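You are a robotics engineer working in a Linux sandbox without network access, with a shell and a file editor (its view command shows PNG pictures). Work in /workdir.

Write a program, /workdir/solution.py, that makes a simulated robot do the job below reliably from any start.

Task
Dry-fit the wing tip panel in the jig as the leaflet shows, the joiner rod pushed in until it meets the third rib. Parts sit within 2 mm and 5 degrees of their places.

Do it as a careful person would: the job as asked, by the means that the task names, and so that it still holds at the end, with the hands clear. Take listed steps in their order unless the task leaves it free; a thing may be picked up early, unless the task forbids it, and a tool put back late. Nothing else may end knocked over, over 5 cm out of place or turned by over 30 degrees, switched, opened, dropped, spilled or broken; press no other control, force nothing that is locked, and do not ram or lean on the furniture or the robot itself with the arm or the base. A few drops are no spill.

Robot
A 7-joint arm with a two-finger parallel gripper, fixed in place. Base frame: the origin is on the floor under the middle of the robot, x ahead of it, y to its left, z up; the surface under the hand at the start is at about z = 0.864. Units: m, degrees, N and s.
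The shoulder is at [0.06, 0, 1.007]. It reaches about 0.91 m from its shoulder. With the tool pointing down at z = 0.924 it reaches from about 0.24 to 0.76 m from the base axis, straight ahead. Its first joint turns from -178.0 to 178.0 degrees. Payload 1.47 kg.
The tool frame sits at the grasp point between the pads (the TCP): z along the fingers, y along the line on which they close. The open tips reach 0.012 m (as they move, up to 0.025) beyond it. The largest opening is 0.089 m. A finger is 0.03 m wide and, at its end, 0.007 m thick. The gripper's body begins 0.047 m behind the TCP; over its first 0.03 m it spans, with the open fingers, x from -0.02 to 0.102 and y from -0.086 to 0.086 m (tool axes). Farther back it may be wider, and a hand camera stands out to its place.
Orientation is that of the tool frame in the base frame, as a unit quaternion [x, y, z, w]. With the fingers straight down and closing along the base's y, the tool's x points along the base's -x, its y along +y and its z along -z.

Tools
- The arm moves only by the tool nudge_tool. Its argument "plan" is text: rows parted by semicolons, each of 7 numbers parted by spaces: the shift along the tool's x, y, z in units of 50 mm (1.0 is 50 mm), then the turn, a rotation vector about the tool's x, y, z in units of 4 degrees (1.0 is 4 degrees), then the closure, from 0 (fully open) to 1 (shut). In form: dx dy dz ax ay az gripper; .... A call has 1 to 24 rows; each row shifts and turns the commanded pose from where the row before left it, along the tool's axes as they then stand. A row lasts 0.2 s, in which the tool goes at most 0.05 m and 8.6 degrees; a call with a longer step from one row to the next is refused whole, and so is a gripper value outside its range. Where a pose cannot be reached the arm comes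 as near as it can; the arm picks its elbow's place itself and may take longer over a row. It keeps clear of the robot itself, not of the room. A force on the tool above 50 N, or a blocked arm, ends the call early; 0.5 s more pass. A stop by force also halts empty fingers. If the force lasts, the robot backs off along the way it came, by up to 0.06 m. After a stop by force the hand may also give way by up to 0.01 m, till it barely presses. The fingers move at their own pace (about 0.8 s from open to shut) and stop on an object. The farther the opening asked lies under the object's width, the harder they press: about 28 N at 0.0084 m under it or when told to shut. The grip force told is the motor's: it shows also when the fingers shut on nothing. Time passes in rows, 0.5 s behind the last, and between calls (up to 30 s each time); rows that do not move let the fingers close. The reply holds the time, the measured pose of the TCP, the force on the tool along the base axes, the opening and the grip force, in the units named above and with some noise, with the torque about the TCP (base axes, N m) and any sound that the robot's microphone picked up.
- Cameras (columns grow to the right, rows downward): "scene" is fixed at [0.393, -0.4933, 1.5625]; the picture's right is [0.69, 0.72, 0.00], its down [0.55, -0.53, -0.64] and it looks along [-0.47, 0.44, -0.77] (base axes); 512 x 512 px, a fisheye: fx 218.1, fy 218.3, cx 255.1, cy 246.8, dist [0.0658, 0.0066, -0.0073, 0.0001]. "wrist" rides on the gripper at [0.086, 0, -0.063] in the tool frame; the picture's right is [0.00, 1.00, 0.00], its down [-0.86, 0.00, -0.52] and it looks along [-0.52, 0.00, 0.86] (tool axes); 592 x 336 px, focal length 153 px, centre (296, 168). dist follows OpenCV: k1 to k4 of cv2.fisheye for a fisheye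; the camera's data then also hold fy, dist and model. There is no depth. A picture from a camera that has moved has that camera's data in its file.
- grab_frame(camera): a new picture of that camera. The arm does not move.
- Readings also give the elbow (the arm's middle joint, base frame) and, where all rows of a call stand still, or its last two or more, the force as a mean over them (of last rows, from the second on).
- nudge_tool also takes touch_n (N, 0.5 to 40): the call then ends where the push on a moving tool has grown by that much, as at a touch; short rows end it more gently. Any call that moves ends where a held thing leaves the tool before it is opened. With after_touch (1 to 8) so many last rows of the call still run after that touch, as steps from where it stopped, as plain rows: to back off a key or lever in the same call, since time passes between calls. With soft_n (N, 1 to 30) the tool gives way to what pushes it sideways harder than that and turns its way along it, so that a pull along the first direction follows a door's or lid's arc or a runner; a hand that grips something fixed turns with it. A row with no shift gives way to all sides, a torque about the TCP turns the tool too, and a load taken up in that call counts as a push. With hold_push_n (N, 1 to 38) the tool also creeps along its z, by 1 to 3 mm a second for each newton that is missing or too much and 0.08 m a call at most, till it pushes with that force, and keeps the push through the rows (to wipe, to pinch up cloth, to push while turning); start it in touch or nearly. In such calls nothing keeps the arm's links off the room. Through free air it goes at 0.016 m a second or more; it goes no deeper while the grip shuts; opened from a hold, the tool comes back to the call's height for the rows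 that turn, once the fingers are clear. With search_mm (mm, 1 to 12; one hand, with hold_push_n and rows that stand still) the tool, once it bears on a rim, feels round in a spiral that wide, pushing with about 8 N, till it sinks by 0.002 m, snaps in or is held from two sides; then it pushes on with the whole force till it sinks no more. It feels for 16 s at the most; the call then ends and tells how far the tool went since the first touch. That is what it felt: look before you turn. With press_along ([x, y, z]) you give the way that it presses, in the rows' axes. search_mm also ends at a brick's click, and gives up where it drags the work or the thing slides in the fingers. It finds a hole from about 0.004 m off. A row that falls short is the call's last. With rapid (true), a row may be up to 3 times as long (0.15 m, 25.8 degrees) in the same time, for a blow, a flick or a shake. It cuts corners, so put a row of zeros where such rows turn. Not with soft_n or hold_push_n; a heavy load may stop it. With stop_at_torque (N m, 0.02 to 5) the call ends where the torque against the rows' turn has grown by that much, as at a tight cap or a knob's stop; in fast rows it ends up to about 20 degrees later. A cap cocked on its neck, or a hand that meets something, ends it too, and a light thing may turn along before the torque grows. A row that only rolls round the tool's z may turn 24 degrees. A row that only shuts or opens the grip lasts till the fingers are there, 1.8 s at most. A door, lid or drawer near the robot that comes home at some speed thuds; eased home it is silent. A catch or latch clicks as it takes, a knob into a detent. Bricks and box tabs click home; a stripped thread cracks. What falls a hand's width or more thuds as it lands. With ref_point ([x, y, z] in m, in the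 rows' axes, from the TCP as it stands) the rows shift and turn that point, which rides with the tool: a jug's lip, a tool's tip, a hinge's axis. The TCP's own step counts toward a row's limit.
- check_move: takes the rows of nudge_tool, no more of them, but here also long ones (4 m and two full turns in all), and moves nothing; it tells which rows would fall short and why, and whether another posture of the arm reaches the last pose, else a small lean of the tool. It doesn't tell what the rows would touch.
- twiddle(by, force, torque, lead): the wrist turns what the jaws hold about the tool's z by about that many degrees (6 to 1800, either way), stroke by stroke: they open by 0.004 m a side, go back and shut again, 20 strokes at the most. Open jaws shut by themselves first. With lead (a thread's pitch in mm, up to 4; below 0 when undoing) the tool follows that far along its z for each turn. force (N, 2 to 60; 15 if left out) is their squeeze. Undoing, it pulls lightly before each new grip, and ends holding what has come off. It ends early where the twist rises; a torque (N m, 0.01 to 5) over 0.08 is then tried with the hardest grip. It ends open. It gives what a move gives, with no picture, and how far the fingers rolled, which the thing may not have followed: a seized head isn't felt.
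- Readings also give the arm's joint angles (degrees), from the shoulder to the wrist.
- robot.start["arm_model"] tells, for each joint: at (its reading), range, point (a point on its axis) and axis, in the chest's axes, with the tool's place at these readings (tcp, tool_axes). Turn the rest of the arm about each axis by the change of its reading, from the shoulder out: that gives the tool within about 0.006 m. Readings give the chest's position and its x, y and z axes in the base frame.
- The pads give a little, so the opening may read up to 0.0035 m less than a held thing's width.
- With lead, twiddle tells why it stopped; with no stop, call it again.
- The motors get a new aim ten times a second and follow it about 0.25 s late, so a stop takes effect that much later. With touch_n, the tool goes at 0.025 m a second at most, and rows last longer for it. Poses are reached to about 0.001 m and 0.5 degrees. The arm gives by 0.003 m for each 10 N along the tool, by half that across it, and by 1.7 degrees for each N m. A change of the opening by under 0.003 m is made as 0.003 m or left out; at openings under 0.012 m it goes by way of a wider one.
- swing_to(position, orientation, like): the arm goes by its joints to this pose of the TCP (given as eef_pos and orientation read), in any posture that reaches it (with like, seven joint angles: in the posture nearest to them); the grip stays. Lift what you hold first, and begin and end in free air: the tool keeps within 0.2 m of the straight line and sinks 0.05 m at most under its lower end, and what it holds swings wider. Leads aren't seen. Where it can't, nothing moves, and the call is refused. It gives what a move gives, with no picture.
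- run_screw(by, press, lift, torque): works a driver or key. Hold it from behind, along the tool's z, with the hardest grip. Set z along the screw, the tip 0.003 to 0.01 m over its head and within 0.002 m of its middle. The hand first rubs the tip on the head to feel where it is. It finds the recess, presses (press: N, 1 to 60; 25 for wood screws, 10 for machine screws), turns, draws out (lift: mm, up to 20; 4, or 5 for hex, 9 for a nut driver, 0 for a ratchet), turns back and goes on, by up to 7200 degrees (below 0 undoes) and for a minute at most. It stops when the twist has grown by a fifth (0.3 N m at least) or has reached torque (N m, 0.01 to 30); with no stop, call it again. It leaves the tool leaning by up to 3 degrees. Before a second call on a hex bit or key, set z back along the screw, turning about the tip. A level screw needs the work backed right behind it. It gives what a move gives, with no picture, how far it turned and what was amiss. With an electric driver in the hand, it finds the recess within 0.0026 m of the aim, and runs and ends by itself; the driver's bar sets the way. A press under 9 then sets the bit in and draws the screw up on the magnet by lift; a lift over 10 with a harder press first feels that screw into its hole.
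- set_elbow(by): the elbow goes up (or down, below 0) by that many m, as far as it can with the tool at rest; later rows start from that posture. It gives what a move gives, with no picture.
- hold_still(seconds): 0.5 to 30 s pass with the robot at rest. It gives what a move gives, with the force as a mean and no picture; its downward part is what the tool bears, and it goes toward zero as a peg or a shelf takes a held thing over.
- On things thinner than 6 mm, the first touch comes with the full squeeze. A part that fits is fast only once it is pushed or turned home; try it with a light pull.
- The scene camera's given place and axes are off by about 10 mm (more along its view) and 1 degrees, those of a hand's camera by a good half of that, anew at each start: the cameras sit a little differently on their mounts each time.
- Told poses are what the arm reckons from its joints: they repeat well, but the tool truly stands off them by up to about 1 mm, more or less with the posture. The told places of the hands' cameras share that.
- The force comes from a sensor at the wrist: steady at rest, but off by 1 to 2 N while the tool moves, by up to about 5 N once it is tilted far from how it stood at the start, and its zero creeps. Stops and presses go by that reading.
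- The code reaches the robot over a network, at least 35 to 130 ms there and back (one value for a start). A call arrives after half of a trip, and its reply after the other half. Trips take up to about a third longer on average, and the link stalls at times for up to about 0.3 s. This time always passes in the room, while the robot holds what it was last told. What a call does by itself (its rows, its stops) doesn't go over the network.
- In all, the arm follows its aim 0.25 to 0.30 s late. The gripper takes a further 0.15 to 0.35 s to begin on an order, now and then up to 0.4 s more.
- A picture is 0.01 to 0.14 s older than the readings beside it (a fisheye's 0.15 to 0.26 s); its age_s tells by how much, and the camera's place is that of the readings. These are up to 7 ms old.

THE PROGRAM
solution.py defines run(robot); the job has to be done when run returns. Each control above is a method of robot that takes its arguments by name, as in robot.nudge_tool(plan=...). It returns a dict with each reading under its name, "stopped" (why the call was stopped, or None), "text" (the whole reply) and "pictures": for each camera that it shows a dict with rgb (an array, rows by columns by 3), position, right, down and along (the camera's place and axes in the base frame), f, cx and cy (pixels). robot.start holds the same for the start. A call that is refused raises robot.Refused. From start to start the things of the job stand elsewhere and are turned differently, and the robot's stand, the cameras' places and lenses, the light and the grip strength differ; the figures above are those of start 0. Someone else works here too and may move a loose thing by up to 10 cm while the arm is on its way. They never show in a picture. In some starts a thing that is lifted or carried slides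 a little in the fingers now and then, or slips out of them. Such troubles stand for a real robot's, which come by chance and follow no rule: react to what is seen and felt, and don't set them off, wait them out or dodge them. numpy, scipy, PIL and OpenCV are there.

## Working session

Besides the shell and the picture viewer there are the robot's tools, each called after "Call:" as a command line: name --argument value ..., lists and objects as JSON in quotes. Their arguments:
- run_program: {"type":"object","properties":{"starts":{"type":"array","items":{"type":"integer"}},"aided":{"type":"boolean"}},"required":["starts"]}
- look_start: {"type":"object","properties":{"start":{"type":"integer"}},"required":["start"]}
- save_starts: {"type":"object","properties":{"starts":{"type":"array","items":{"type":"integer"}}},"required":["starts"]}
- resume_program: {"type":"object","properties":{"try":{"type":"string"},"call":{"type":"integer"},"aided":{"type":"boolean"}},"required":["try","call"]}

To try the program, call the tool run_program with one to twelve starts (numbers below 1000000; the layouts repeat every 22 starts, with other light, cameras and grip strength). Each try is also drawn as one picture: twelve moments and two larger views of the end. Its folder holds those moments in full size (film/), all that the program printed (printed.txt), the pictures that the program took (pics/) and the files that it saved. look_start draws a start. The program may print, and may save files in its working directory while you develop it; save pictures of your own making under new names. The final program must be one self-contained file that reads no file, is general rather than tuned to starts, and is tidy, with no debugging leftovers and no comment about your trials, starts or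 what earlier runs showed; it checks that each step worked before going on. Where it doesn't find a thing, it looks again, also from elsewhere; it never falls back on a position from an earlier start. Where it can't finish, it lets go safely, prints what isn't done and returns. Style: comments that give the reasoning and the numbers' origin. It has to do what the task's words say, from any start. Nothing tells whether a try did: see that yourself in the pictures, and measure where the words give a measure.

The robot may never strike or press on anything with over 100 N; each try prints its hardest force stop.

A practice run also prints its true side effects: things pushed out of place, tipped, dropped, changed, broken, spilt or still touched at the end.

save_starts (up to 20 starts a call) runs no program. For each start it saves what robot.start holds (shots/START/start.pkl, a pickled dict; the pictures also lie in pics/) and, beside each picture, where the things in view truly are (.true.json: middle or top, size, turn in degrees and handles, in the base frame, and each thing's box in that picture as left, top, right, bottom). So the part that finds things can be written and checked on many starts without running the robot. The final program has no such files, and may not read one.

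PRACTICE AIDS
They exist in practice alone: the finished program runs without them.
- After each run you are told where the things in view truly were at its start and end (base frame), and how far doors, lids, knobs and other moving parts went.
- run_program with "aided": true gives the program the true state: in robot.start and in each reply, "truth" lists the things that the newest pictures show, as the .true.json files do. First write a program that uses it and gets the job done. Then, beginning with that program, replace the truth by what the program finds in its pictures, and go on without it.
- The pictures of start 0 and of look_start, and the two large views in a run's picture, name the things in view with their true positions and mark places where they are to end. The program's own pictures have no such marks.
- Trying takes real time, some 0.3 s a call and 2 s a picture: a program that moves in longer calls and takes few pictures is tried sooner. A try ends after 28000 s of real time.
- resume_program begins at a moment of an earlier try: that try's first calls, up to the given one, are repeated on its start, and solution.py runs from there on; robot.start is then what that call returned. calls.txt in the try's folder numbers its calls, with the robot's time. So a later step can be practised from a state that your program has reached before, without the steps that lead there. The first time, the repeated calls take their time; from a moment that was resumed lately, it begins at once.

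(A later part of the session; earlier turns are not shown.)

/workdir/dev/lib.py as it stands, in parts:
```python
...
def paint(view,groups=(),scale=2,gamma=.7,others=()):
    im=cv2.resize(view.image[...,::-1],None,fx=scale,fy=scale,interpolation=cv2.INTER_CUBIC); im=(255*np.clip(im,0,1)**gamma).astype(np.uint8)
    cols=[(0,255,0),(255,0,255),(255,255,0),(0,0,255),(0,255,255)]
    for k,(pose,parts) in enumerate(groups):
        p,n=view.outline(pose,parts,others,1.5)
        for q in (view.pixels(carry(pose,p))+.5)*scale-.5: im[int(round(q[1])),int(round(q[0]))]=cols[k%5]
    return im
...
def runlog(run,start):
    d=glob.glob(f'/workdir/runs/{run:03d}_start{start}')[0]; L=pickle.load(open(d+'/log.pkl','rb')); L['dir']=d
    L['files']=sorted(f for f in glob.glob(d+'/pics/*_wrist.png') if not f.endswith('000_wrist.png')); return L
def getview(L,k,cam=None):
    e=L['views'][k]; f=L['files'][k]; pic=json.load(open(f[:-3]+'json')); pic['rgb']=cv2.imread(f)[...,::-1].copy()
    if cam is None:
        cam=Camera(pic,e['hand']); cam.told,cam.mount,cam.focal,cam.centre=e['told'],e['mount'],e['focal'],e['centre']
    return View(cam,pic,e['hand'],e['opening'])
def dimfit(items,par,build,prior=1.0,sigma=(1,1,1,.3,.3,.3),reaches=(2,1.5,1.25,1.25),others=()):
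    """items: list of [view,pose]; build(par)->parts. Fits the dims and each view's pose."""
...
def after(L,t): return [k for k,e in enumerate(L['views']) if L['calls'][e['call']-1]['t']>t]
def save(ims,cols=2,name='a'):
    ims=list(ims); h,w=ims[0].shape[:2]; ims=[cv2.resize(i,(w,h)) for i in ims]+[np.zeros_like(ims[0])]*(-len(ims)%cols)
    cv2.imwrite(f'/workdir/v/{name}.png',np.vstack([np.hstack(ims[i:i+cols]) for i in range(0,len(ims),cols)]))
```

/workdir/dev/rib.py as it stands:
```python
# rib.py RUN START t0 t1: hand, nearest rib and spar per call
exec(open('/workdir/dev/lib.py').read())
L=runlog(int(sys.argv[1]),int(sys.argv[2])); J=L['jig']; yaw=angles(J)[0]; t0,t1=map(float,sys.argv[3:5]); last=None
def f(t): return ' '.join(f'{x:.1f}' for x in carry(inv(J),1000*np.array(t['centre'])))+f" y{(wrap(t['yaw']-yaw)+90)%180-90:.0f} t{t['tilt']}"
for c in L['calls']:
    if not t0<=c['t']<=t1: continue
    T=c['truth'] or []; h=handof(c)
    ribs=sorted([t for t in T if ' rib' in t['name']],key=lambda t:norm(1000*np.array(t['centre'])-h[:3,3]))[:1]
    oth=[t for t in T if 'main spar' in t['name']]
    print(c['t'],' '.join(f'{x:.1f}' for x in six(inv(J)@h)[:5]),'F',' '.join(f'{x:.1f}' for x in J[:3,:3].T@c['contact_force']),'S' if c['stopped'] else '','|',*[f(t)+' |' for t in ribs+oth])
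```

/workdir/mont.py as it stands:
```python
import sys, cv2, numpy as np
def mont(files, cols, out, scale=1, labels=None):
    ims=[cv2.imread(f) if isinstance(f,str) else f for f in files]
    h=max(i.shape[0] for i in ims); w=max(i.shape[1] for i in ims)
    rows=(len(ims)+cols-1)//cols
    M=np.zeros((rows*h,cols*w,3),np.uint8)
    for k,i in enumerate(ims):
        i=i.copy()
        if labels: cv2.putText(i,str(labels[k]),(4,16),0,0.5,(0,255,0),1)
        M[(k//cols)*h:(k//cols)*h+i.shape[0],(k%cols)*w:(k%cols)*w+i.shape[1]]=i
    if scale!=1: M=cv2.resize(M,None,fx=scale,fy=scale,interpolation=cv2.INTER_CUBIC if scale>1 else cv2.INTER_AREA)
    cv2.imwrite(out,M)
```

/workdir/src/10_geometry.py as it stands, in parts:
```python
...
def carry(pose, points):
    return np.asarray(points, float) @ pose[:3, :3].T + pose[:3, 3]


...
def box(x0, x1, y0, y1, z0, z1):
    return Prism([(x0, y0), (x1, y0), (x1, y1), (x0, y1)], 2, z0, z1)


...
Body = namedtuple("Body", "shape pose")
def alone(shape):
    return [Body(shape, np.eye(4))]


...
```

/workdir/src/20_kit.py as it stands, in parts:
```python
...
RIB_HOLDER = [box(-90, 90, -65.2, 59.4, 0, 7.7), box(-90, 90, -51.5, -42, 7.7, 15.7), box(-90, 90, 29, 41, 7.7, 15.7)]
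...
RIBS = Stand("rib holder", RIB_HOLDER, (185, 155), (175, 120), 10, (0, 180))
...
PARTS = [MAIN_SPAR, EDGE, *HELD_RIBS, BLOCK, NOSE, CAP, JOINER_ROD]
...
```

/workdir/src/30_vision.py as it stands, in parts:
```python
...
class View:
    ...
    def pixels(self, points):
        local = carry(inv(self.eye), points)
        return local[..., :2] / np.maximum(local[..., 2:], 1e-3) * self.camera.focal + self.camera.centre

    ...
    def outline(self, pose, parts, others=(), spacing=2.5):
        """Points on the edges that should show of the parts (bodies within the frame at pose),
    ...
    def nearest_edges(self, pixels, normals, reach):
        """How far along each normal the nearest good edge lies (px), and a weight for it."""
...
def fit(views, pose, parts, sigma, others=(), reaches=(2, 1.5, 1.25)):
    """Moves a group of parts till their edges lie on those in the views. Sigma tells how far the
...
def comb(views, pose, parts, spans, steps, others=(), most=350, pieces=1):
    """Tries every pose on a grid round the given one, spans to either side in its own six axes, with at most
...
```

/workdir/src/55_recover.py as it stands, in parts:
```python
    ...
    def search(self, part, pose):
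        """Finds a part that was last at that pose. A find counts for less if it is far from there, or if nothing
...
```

```bash
cd /workdir && python3 dev/rib.py 35 56 325 372 | cut -c1-150; echo; python3 dev/rib.py 35 59 420 462 | cut -c1-150
```

```text
326.0 244.7 -101.5 -2.7 71.5 -10.1 F 0.3 0.3 0.2  | 245.5 -101.8 5.1 y-19 t0 | 0.9 -35.0 8.1 y-0 t0 |
327.6 244.8 -101.5 -2.7 71.5 -10.1 F 0.4 0.3 0.2  | 244.8 -101.1 5.1 y-18 t0 | 0.9 -35.0 8.1 y-0 t0 |
329.0 245.2 -101.5 23.4 71.5 -10.1 F -0.1 0.4 -0.1  | 246.2 -101.1 15.1 y-18 t0 | 0.9 -35.0 8.1 y-0 t0 |
329.8 244.6 -102.0 58.9 71.5 -10.1 F 0.1 0.3 0.0  | 245.5 -101.8 51.1 y-18 t0 | 0.9 -35.0 8.1 y-0 t0 |
332.2 -25.2 -10.3 59.0 90.3 -10.4 F 0.1 0.4 0.0  | -25.2 -10.2 50.1 y-0 t0 | 0.9 -35.0 8.1 y-0 t0 |
333.8 -25.0 -10.0 31.3 90.2 -10.2 F 0.3 0.4 -0.1  | -24.5 -9.5 23.1 y-0 t0 | 0.9 -35.0 8.1 y-0 t0 |
334.8 -23.8 -11.0 30.0 89.6 -12.4 F 0.0 0.0 0.1  | -23.8 -10.2 22.1 y-0 t2 | 0.9 -35.0 8.1 y-0 t0 |
336.1 -23.8 -10.6 25.0 89.6 -12.4 F -0.4 0.3 0.1 S | -23.1 -9.5 17.1 y-0 t3 | 1.6 -34.3 8.1 y-0 t0 |
336.9 -23.8 -10.2 24.7 89.6 -12.6 F -0.1 0.2 1.1  | -23.1 -9.5 16.1 y-0 t3 | 0.9 -33.6 8.1 y-0 t0 |
339.1 -24.0 -11.6 24.7 89.6 -12.5 F 0.0 0.8 0.5  | -23.1 -10.9 16.1 y-0 t3 | 0.9 -35.0 8.1 y-0 t3 |
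340.1 -24.1 -11.4 24.4 89.6 -12.4 F -0.1 0.2 -0.2 S | -23.8 -10.2 16.1 y-0 t3 | 0.9 -35.0 8.1 y-0 t3 |
340.9 -24.0 -10.8 23.9 89.6 -12.6 F 0.0 0.3 0.6  | -23.8 -10.2 16.1 y-0 t3 | 1.6 -34.3 8.1 y-0 t0 |
343.1 -24.6 -10.9 23.7 89.6 -12.4 F -0.1 0.3 0.4  | -23.8 -10.2 16.1 y-0 t3 | 0.2 -34.3 8.1 y-0 t0 |
344.2 -24.4 -11.0 23.4 89.6 -12.4 F 0.4 0.3 -0.2 S | -23.8 -10.2 15.1 y-0 t2 | 0.9 -35.0 8.1 y-0 t0 |
345.0 -24.4 -10.9 23.0 89.6 -12.4 F -0.1 0.4 0.5  | -23.8 -10.2 15.1 y-0 t2 | 0.9 -35.0 8.1 y-0 t0 |
347.0 -24.0 -11.4 23.4 89.6 -12.8 F -0.5 0.9 0.3 S | -23.8 -10.2 15.1 y-0 t3 | 0.9 -35.0 8.1 y-0 t3 |
348.0 -23.9 -11.3 23.1 89.6 -12.8 F -0.5 1.2 -0.4 S | -23.8 -10.2 15.1 y-0 t2 | 0.9 -35.0 8.1 y-0 t2 |
348.8 -23.9 -11.3 23.0 89.6 -12.8 F -0.3 0.7 1.7  | -23.8 -10.2 15.1 y-0 t2 | 0.9 -35.0 8.1 y-0 t2 |
351.0 -25.4 -11.2 22.7 89.6 -12.8 F -1.1 3.0 0.6  | -25.2 -10.2 14.1 y-0 t2 | -0.5 -35.0 8.1 y-0 t2 |
352.0 -25.1 -11.1 22.5 89.6 -12.6 F 0.0 1.4 0.6 S | -25.2 -10.2 14.1 y-0 t2 | 0.2 -34.3 8.1 y-0 t2 |
353.2 -24.0 -11.8 48.0 89.6 -12.6 F 0.2 0.6 -0.1  | -23.8 -11.6 38.1 y-0 t2 | 0.2 -34.3 8.1 y-0 t0 |
354.0 -23.9 -11.7 47.7 89.6 -12.6 F 0.2 0.4 -0.2  | -23.1 -10.9 37.1 y-0 t2 | 0.2 -34.3 8.1 y-0 t0 |
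354.8 -23.8 -12.2 58.1 89.6 -12.5 F 0.2 0.5 -0.4  | -23.8 -11.6 48.1 y-0 t2 | 0.2 -34.3 8.1 y-0 t0 |
355.8 -24.5 -10.4 58.0 89.6 -9.9 F 0.0 0.3 -0.1  | -23.8 -10.2 48.1 y-0 t1 | 0.2 -34.3 8.1 y-0 t0 |
357.4 -24.8 -10.8 31.6 89.6 -10.1 F 0.1 0.1 0.0  | -24.5 -10.9 22.1 y-0 t1 | 0.2 -34.3 8.1 y-0 t0 |
358.4 -23.6 -9.7 31.0 89.6 -12.5 F 0.1 0.2 -0.1  | -23.8 -8.8 21.1 y-0 t2 | 0.9 -33.6 8.1 y-0 t1 |
359.5 -24.0 -9.9 27.5 89.6 -12.5 F -0.1 0.4 0.0 S | -23.8 -8.8 17.1 y-0 t2 | 0.9 -33.6 8.1 y-0 t0 |
360.4 -24.1 -10.0 27.3 89.6 -12.5 F 0.1 -0.4 1.6  | -23.8 -8.8 17.1 y-0 t2 | 0.9 -33.6 8.1 y-0 t0 |
361.6 -24.3 -10.0 27.1 89.6 -12.5 F 0.1 0.3 0.1 S | -23.8 -8.8 17.1 y-0 t3 | 0.9 -33.6 8.1 y-0 t0 |
362.6 -24.3 -10.1 26.7 89.6 -12.5 F -0.4 0.1 0.0 S | -23.1 -9.5 17.1 y-1 t3 | 0.9 -33.6 8.1 y-0 t0 |
363.5 -24.4 -10.2 26.4 89.6 -12.5 F -0.2 -0.8 1.2  | -23.8 -8.8 16.1 y-1 t3 | 0.9 -33.6 8.1 y-0 t0 |
365.7 -25.0 -10.1 26.3 89.6 -12.4 F -0.6 -1.1 0.1  | -24.5 -9.5 16.1 y-0 t3 | 0.2 -34.3 8.1 y-0 t0 |
366.7 -24.2 -9.9 26.0 89.6 -12.5 F -0.1 0.0 0.0 S | -23.8 -8.8 16.1 y-0 t3 | 0.9 -33.6 8.1 y-0 t0 |
367.6 -24.3 -10.0 24.9 89.6 -12.5 F -0.1 0.1 0.4  | -23.8 -8.8 15.1 y-0 t3 | 0.9 -33.6 8.1 y-0 t0 |
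368.7 -24.4 -9.7 25.0 89.6 -12.6 F 0.4 0.6 -0.2 S | -23.8 -8.8 15.1 y-0 t2 | 0.9 -33.6 8.1 y-0 t0 |
369.8 -24.4 -9.5 24.1 89.6 -12.5 F 0.1 0.6 -0.2 S | -23.8 -8.8 14.1 y-0 t1 | 0.9 -33.6 8.1 y-0 t0 |
370.6 -24.5 -9.5 23.6 89.6 -12.5 F -0.1 0.8 0.6  | -23.8 -8.8 13.1 y-0 t1 | 0.9 -33.6 8.1 y-0 t0 |

420.1 376.4 -159.0 -2.2 73.8 -10.0 F 0.6 -0.1 -0.6  | 376.0 -159.0 6.1 y-16 t0 | -0.2 -34.4 9.1 y-0 t0 |
422.0 376.2 -158.9 -2.2 74.0 -10.1 F 0.5 0.1 -0.7  | 376.0 -159.0 6.1 y-16 t0 | -0.2 -34.4 9.1 y-0 t0 |
423.4 375.9 -158.5 23.1 74.0 -10.1 F 0.3 0.1 -0.8  | 376.0 -159.0 31.1 y-16 t0 | -0.2 -34.4 9.1 y-0 t0 |
424.3 375.9 -158.8 59.6 74.0 -10.2 F 0.1 0.5 -0.4  | 376.0 -159.0 68.1 y-16 t0 | -0.2 -34.4 9.1 y-0 t0 |
426.6 125.4 -9.6 59.7 89.8 -10.1 F 0.5 0.1 -0.5  | 125.0 -9.7 66.1 y-0 t0 | -0.2 -34.4 9.1 y-0 t0 |
428.3 124.4 -9.7 32.4 90.0 -10.0 F 0.1 -0.0 -0.4  | 125.0 -9.7 39.1 y-0 t0 | -0.2 -34.4 9.1 y-0 t0 |
429.4 125.3 -9.2 31.7 90.1 -12.7 F -0.1 0.2 -0.7  | 125.0 -9.7 38.1 y-0 t3 | -0.2 -34.4 9.1 y-0 t0 |
431.5 124.4 -9.0 16.4 90.2 -12.6 F 0.2 -0.4 -0.4 S | 125.0 -9.7 23.1 y-0 t3 | -0.2 -34.4 9.1 y-0 t0 |
432.4 124.4 -8.8 16.4 90.1 -12.4 F -0.6 -2.2 1.9  | 124.3 -9.0 23.1 y-0 t3 | -0.2 -34.4 9.1 y-0 t1 |
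433.7 124.7 -8.7 16.5 90.1 -12.5 F 0.1 -1.6 0.2 S | 125.0 -9.7 23.1 y-0 t3 | -0.2 -34.4 9.1 y-0 t1 |
434.8 124.7 -8.7 16.7 90.1 -12.6 F -0.0 -1.0 0.1 S | 125.0 -9.7 23.1 y-0 t3 | -0.2 -34.4 9.1 y-0 t0 |
435.7 124.8 -8.6 16.8 90.1 -12.4 F -0.6 -2.3 1.6  | 125.0 -9.7 23.1 y-0 t3 | -0.2 -34.4 9.1 y-0 t1 |
437.9 124.4 -8.8 16.5 90.1 -12.4 F -0.6 -2.8 1.9  | 125.0 -9.7 23.1 y-0 t3 | -0.2 -34.4 9.1 y-0 t1 |
439.0 124.6 -8.8 16.4 90.2 -12.6 F -0.0 -1.0 -0.1 S | 125.0 -9.7 23.1 y-0 t2 | 0.5 -35.1 9.1 y-0 t1 |
439.9 124.8 -8.7 16.3 90.1 -12.4 F -0.3 -2.3 1.7  | 125.0 -9.7 23.1 y-0 t2 | -0.2 -34.4 9.1 y-0 t1 |
441.2 125.0 -8.3 16.6 90.2 -12.2 F 0.5 -1.3 1.0 S | 125.7 -9.0 23.1 y-0 t2 | 0.5 -35.1 9.1 y-0 t1 |
442.2 125.1 -8.5 16.5 90.2 -12.3 F 0.6 -0.7 -0.5 S | 125.7 -9.0 23.1 y-0 t2 | 0.5 -35.1 9.1 y-0 t1 |
443.1 125.0 -8.4 16.5 90.2 -12.2 F 1.6 -1.8 1.4  | 125.7 -9.0 23.1 y-0 t2 | 0.5 -35.1 9.1 y-0 t1 |
445.3 124.0 -8.8 16.1 90.3 -12.3 F 0.4 -2.9 2.5  | 124.3 -9.0 23.1 y-0 t2 | -0.2 -34.4 9.1 y-0 t1 |
446.4 123.9 -9.0 16.1 90.3 -12.4 F -0.4 -1.6 0.1 S | 124.3 -9.0 23.1 y-0 t2 | -0.2 -34.4 9.1 y-0 t1 |
447.7 124.6 -8.2 40.8 90.4 -12.7 F 0.4 0.1 -0.9  | 125.0 -8.3 47.1 y-0 t2 | 0.5 -35.1 9.1 y-0 t0 |
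448.6 125.1 -8.4 40.7 90.3 -12.5 F 0.4 -0.0 -0.8  | 125.7 -9.0 47.1 y-0 t2 | 0.5 -35.1 9.1 y-0 t0 |
449.5 124.6 -8.5 59.0 90.3 -12.5 F 0.4 0.2 -1.2  | 124.3 -9.0 65.1 y-0 t2 | 0.5 -35.1 9.1 y-0 t0 |
450.3 125.4 -9.2 58.4 89.7 -10.2 F 0.5 -0.2 -0.7  | 125.7 -9.0 65.1 y-0 t0 | 0.5 -35.1 9.1 y-0 t0 |
452.0 124.9 -9.8 32.3 89.7 -10.3 F 0.4 0.1 -1.0  | 125.0 -9.7 36.1 y-0 t0 | 0.5 -35.1 9.1 y-0 t0 |
453.1 124.4 -9.5 31.7 90.1 -12.4 F 0.1 -0.3 -0.7  | 125.0 -9.7 35.1 y-0 t3 | 0.5 -35.1 9.1 y-0 t0 |
455.0 125.4 -9.3 18.8 90.1 -12.3 F 0.1 -0.8 -0.6 S | 125.0 -9.7 22.1 y-0 t2 | 0.5 -35.1 9.1 y-0 t6 |
455.9 125.0 -9.2 17.8 90.1 -12.2 F 1.0 -2.1 -0.6  | 125.0 -9.7 21.1 y-0 t2 | 0.5 -35.1 9.1 y-0 t2 |
457.2 124.8 -9.3 17.8 90.1 -12.1 F 0.3 -0.7 -0.7 S | 125.0 -9.7 21.1 y-0 t2 | 0.5 -35.1 9.1 y-0 t2 |
458.3 125.0 -9.4 17.8 90.1 -12.8 F 0.5 -0.9 -1.0 S | 125.0 -9.7 21.1 y-0 t3 | 0.5 -35.1 9.1 y-0 t1 |
459.2 125.0 -9.5 16.7 90.1 -12.8 F 0.5 0.1 -0.8  | 125.0 -9.7 20.1 y-0 t3 | 0.5 -35.1 9.1 y-0 t0 |
461.5 124.5 -9.3 16.0 90.3 -12.6 F 0.4 -2.8 -0.6  | 125.0 -9.7 20.1 y-0 t3 | -0.9 -35.1 9.1 y-0 t0 |
```

```bash
cd /workdir && python3 - <<'E'
import glob,re,numpy as np
for d in sorted(glob.glob('runs/035_start*'))+sorted(glob.glob('runs/034_start*')):
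    L=open(d+'/notes.txt').read().split('\n')
    g=lambda pat:[float(l.split()[-1]) for l in L if re.search(pat,l) and re.match(r'^[\d.]+$',l.split()[-1])]
    print(d[5:], 'jig',g('^   jig'),'\n     sticks',g('^(main spar|trailing edge|leading edge dowel|top spar) stand'),'ribs',g('^rib . of the holder stand'),'blk',g('^tip block stand'),g('flips'),'rod',g('^joiner rod stand'), 'part min',min(g('^   part')))
E
```

```text
035_start50 jig [0.88, 0.92, 0.9, 0.87, 0.93] 
     sticks [0.74, 0.78] ribs [0.87, 0.87, 0.84, 0.88, 0.85, 0.84, 0.72] blk [] [] rod [] part min 0.68
035_start51 jig [0.88, 0.88, 0.88, 0.83, 0.94] 
     sticks [0.8, 0.85, 0.76, 0.84] ribs [0.9, 0.91, 0.89, 0.87, 0.88, 0.86, 0.79] blk [0.91, 1.0] [0.13, 0.13, 0.86, 0.88] rod [0.77] part min 0.75
035_start52 jig [0.87, 0.89, 0.86, 0.83, 0.84] 
     sticks [0.75, 0.74, 0.66, 0.85] ribs [0.77, 0.76, 0.74, 0.81, 0.72, 0.67, 0.7, 0.54, 0.61] blk [0.68, 0.95] [0.86, 0.76] rod [0.75] part min 0.5
035_start53 jig [0.88, 0.91, 0.89, 0.88, 0.9] 
     sticks [0.75, 0.86, 0.7, 0.89] ribs [0.85, 0.85, 0.84, 0.85, 0.81, 0.82, 0.78, 0.77] blk [0.9, 0.96] [0.28, 0.83, 0.97] rod [0.75] part min 0.61
035_start54 jig [0.9, 0.89, 0.89, 0.88, 0.93] 
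     sticks [0.78, 0.87, 0.7, 0.87] ribs [0.81, 0.82, 0.84, 0.86, 0.84, 0.83, 0.75] blk [0.92, 0.96] [0.88, 0.82] rod [0.76] part min 0.7
035_start55 jig [0.91, 0.88, 0.9, 0.88, 0.93] 
     sticks [0.8, 0.91, 0.74, 0.85] ribs [0.86, 0.86, 0.84, 0.86, 0.85, 0.83, 0.77] blk [0.95, 1.0] [0.28, 0.9, 0.9] rod [0.79] part min 0.76
035_start56 jig [0.89, 0.95, 0.9, 0.88, 0.9] 
     sticks [0.81, 0.83, 0.84] ribs [0.87, 0.87, 0.87, 0.88, 0.86, 0.87, 0.82, 0.84, 0.8] blk [1.0, 1.0, 0.94, 0.99, 0.91, 0.89] [0.87, 0.9, 0.59, 0.8, 0.61, 0.81] rod [] part min 0.08
035_start57 jig [0.87, 0.91, 0.86, 0.83, 0.92] 
     sticks [0.74, 0.8, 0.67, 0.85] ribs [0.75, 0.74, 0.77, 0.81, 0.78, 0.73, 0.7] blk [0.72, 0.98] [0.79, 0.73] rod [0.78] part min 0.4
035_start58 jig [0.89, 0.9, 0.89, 0.87, 0.93] 
     sticks [0.79, 0.8, 0.78, 0.91] ribs [0.84, 0.86, 0.82, 0.84, 0.83, 0.83, 0.78] blk [1.0, 0.84, 1.0] [0.83, 0.11, 0.93, 0.86] rod [0.75] part min 0.74
035_start59 jig [0.91, 0.88, 0.87, 0.85, 0.93] 
     sticks [0.75, 0.76, 0.67, 0.83] ribs [0.84, 0.83, 0.84, 0.86, 0.82, 0.83, 0.77, 0.71] blk [0.9, 1.0] [0.3, 0.89, 0.97] rod [0.81] part min 0.72
035_start60 jig [0.91, 0.92, 0.88, 0.92, 0.93] 
     sticks [0.84, 0.88, 0.76, 0.86] ribs [0.84, 0.86, 0.86, 0.91, 0.86, 0.82, 0.81] blk [0.96, 1.0] [0.84, 0.9] rod [0.8] part min 0.65
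035_start61 jig [0.86, 0.85, 0.87, 0.89, 0.86] 
     sticks [0.74, 0.74] ribs [0.72, 0.7, 0.7, 0.72, 0.67, 0.62, 0.55] blk [] [] rod [] part min 0.58
034_start38 jig [0.85, 0.85, 0.87, 0.83, 0.88] 
     sticks [0.77, 0.79, 0.76] ribs [0.79, 0.79] blk [] [] rod [] part min 0.07
034_start40 jig [0.88, 0.86, 0.85, 0.83, 0.86] 
     sticks [0.77, 0.77, 0.76, 0.75] ribs [0.72, 0.75, 0.72, 0.66, 0.66, 0.71, 0.75] blk [] [] rod [] part min 0.07
034_start46 jig [0.88, 0.93, 0.87, 0.86, 0.91] 
     sticks [0.81, 0.62, 0.63] ribs [0.79, 0.78, 0.82, 0.76, 0.74, 0.83] blk [] [] rod [] part min 0.17
034_start47 jig [0.91, 0.91, 0.88, 0.84, 0.94] 
     sticks [0.79, 0.74, 0.75] ribs [0.85, 0.86, 0.8, 0.81, 0.81, 0.85, 0.83] blk [] [] rod [] part min 0.14
034_start48 jig [0.9, 0.94, 0.89, 0.89, 0.92] 
     sticks [0.8, 0.72, 0.79] ribs [0.84, 0.83, 0.81, 0.79, 0.78, 0.85, 0.86] blk [] [] rod [] part min 0.14
034_start49 jig [0.87, 0.9, 0.88, 0.9, 0.93] 
     sticks [0.78, 0.72, 0.74] ribs [0.87, 0.87, 0.85, 0.82, 0.81, 0.87, 0.82] blk [] [] rod [] part min 0.1
```

```bash
cd /workdir && cat > dev/t1.py <<'E'
exec(open('/workdir/dev/lib.py').read())
ims=[]
for s in (61,60):
    L=runlog(35,s); st=pickle.load(open(L['dir']+'/state_rib5.pkl','rb'))
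    t=float([l for l in open(L['dir']+'/notes.txt') if 'KEEP rib5' in l][0].split()[-1]); k=after(L,t)[0]; v=getview(L,k)
    load=[Body(p.shape,p.stored) for p in PARTS if p.name in st['waiting'] and p.stand is RIBS]+alone(RIB_HOLDER)
    pose,_=comb([v],st['stands'][RIBS.name],load,(36,8,0,0,0,3),1); f=fit([v],pose,load,(3,3,1,.2,.2,1)); print(f.support)
    P,n=v.outline(f.pose,load); px=v.pixels(carry(f.pose,P)); o,w=v.nearest_edges(px,n,1.25)
    sc=3; im=paint(v,scale=sc)
    raw=im.copy()
    for q,oo,ww in zip((px+.5)*sc-.5,o,w): cv2.circle(im,q.round().astype(int).tolist(),2,(0,0,255) if ww<=.2 else (0,255,0) if abs(oo)<.7 else (255,0,255),-1)
    c=px.mean(0)*sc; x0=int(np.clip(c[0]-400,0,592*sc-800)); y0=int(np.clip(c[1]-300,0,336*sc-600))
    ims+=[raw[y0:y0+600,x0:x0+800],im[y0:y0+600,x0:x0+800]]
save(ims)
E
python3 dev/t1.py
```

```text
0.5511811023622047
0.8074454428754814
```

View /workdir/v/a.png

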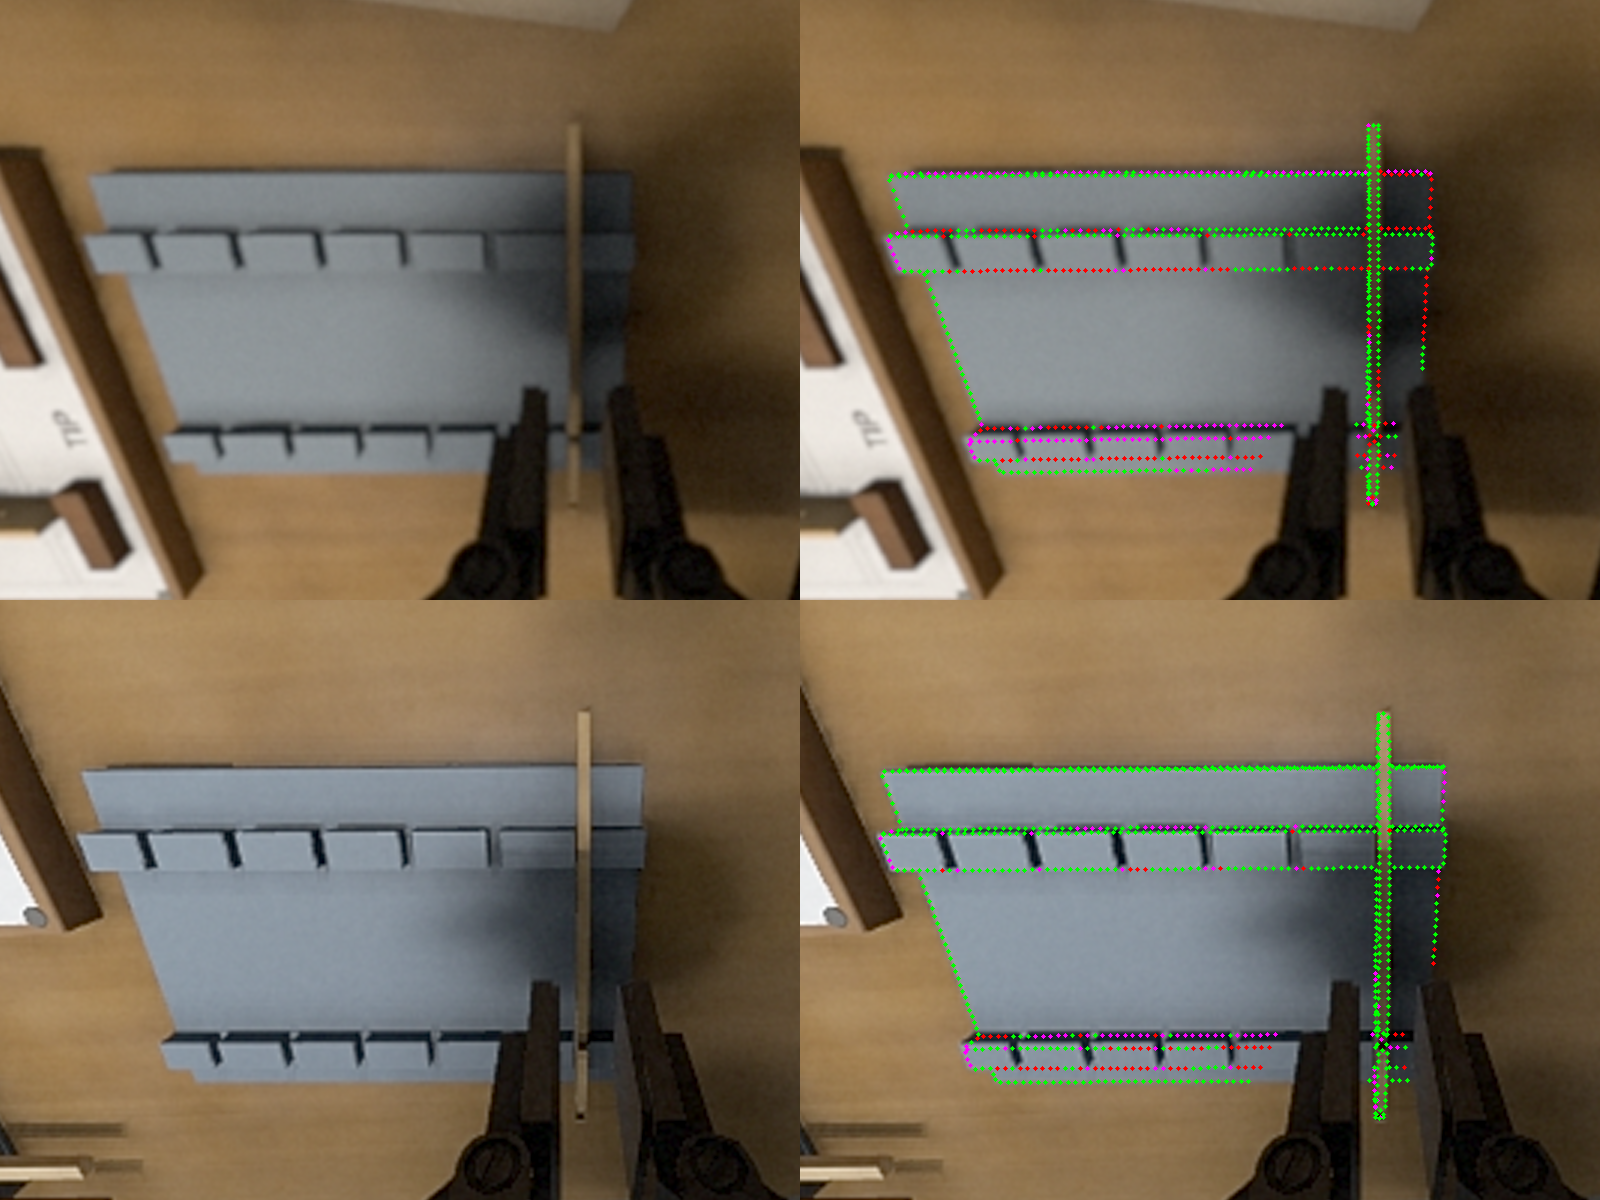

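```bash
cd /workdir && cat > dev/t2.py <<'E'
exec(open('/workdir/dev/lib.py').read())
items=[]; loads=[]
for s in (60,55,51,58,54,50):
    L=runlog(35,s); st=pickle.load(open(L['dir']+'/state_rib5.pkl','rb'))
    t=float([l for l in open(L['dir']+'/notes.txt') if 'KEEP rib5' in l][0].split()[-1]); k=after(L,t)[0]; v=getview(L,k)
    items.append([v,st['stands'][RIBS.name]])
def build(p): return alone([box(-p['x'],p['x'],p['y0'],p['y1'],0,p['h']),box(-p['x'],p['x'],p['a0'],p['a1'],p['h'],p['H']),box(-p['x'],p['x'],p['b0'],p['b1'],p['h'],p['H'])])
for a0,a1 in ((-51.5,-42),(-52,-40),(-50,-38.5)):
    dimfit([list(i) for i in items],dict(x=90,y0=-65.2,y1=59.4,h=7.7,H=15.7,a0=a0,a1=a1,b0=29,b1=41),build,prior=dict(h=.05,b0=.05,b1=.3,H=.3,a0=2,a1=2),sigma=(1,1,.3,.1,.1,.3),reaches=(2.5,2,1.5,1.25,1.25))
E
python3 dev/t2.py
```

```text
mad 0.2496243092417717
{'x': 89.73, 'y0': -64.56, 'y1': 59.4, 'h': 7.63, 'H': 16.06, 'a0': -50.45, 'a1': -39.02, 'b0': 28.99, 'b1': 41.09}
mad 0.24783902764320373
{'x': 89.73, 'y0': -64.56, 'y1': 59.39, 'h': 7.63, 'H': 16.08, 'a0': -50.91, 'a1': -39.01, 'b0': 28.99, 'b1': 41.1}
mad 0.24960638508200644
{'x': 89.73, 'y0': -64.55, 'y1': 59.39, 'h': 7.63, 'H': 16.07, 'a0': -50.63, 'a1': -39.0, 'b0': 29.0, 'b1': 41.1}
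```

```bash
cd /workdir && for s in 52 57 61 53 60; do echo == $s; grep -A1 ' stand \[' runs/035_start$s/notes.txt | grep -v '^--' | paste - - | awk '{print $1,$2,"->",$NF}' | tr '\n' ';'; echo; done; grep -h 'in hand' runs/035_start{52,57,61}/notes.txt | sed -E 's/ +/ /g; s/jig.*//' | head -40
```

```text
== 52
main spar -> 0.96;trailing edge -> 0.97;rib 2 -> holder'];rib 2 -> 0.59;rib 5 -> 0.5;rib 1 -> 0.84;rib 3 -> 0.76;rib 3 -> 0.59;rib 4 -> 0.77;rib 6 -> 0.61;part [ -> 0.68;part [ -> 0.95;part [ -> 0.66;part [ -> 0.85;part [ -> 0.75;part [ -> 0.91;
== 57
main spar -> 0.94;trailing edge -> 0.97;rib 2 -> holder'];rib 2 -> 0.4;rib 5 -> 0.55;rib 1 -> 0.91;rib 3 -> 0.9;rib 4 -> 0.82;rib 6 -> 0.91;tip block -> 0.73;tip block -> 0.98;leading edge -> 0.71;top spar -> 1.0;joiner rod -> 0.94;
== 61
main spar -> 0.98;trailing edge -> 0.95;rib 2 -> holder'];rib 2 -> 0.61;rib 5 -> 0.58;rib 1 -> 0.78;rib 3 -> 0.89;rib 4 -> 0.88;rib 6 -> last):;
== 53
main spar -> 0.98;trailing edge -> 0.98;rib 2 -> holder'];rib 2 -> 0.8;rib 5 -> 0.72;rib 1 -> 0.85;rib 3 -> 0.89;rib 4 -> 0.93;rib 6 -> 0.91;rib 6 -> 0.93;tip block -> 0.9;tip block -> 0.96;leading edge -> 0.61;top spar -> 1.0;joiner rod -> 0.91;
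== 60
main spar -> 0.98;trailing edge -> 0.98;rib 2 -> holder'];rib 2 -> 0.65;rib 5 -> 0.78;rib 1 -> 0.89;rib 3 -> 0.94;rib 4 -> 0.82;rib 6 -> 0.94;tip block -> 0.97;tip block -> 1.0;leading edge -> 0.77;top spar -> 1.0;joiner rod -> 0.97;
 in hand [-0.18 -0.14 -0.35 -0.04 0.07 0.08] 0.82 2.8 
 in hand [-0.04 -0.02 0.22 -0.23 0.11 0.07] 0.8 26.0 
 in hand [-0.02 0.39 0.22 0. -0.17 -0.19] 0.86 2.8 
 in hand [ 0.59 0.3 0.2 0.12 -0.18 -0.14] 0.72 2.8 
 in hand [ 0.46 -0.19 -0.03 -0.42 0.01 0.25] 0.9 3.2 
 in hand [ 0.56 -0.21 -0.06 -0.39 0.03 0.2 ] 0.83 3.2 
 in hand [ 0.73 -0.1 -0.08 -0.36 0.03 0.17] 0.87 3.2 
 in hand [-0.46 -0.23 0. -0.37 0.02 0.26] 0.77 3.2 
 in hand [ 0.21 -0.22 -0.03 -0.36 0.02 0.19] 0.8 3.2 
 in hand [ 0.75 -0.29 0.06 -0.1 -0.05 0.11] 0.8 3.2 
 in hand [ 0.44 0.01 0.67 -0.09 1.13 -0.13] 0.96 19.6 
 in hand [ 0.06 0.37 -0.11 -0.02 -0. -0.33] 0.74 5.6 
 in hand [-0.24 0.04 0.37 0.05 -0.3 0.01] 1.0 6.4 
 in hand [ 0.02 -0.02 -0.49 0.39 0.1 -0.09] 0.91 2.6 
 in hand [ 0.28 0.01 0.13 -0.54 0.1 -0.03] 0.86 26.1 
 in hand [-0.44 -0.25 0.24 -0.17 -0.14 0.28] 0.75 2.6 
 in hand [ 0.36 0.02 0.17 0. -0.15 -0.01] 0.66 2.6 
 in hand [-0.53 0.02 -0.02 -0.18 0.05 -0.13] 0.8 3.3 
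 in hand [-0.02 -0.01 -0. 0.03 0.04 -0.16] 0.76 3.3 
 in hand [-0.17 -0.01 -0.01 0.2 0.06 -0.15] 0.8 3.3 
 in hand [-0.46 0. 0.06 0.11 0.03 -0.2 ] 0.8 3.3 
 in hand [ 0.46 0.1 0.31 -0.21 0.64 -0.24] 0.94 19.5 
 in hand [-0.28 0.16 0.01 -0.01 -0.21 -0.18] 0.65 5.9 
 in hand [ 0.19 0.07 0.36 -0.37 -0.23 -0.08] 1.0 6.3 
 in hand [-0.3 -0.33 -0.58 -0.17 0.21 0.09] 0.79 2.7 
 in hand [ 0.1 0.02 0.45 -0.31 -0.02 0.05] 0.82 25.8 
 in hand [ 0.01 0.24 0.24 0.16 -0.17 -0.26] 0.75 2.7 
 in hand [ 0.5 0.18 0.21 -0.05 -0.17 -0.2 ] 0.81 2.7 
 in hand [-0.48 -0.25 0.05 -0.28 -0.01 0.12] 0.86 3.1 
 in hand [ 0.49 -0.24 -0.06 -0.42 0.03 0.08] 0.86 3.1 
 in hand [-0.32 -0.26 0.03 -0.13 -0.01 0.13] 0.77 3.1 
```

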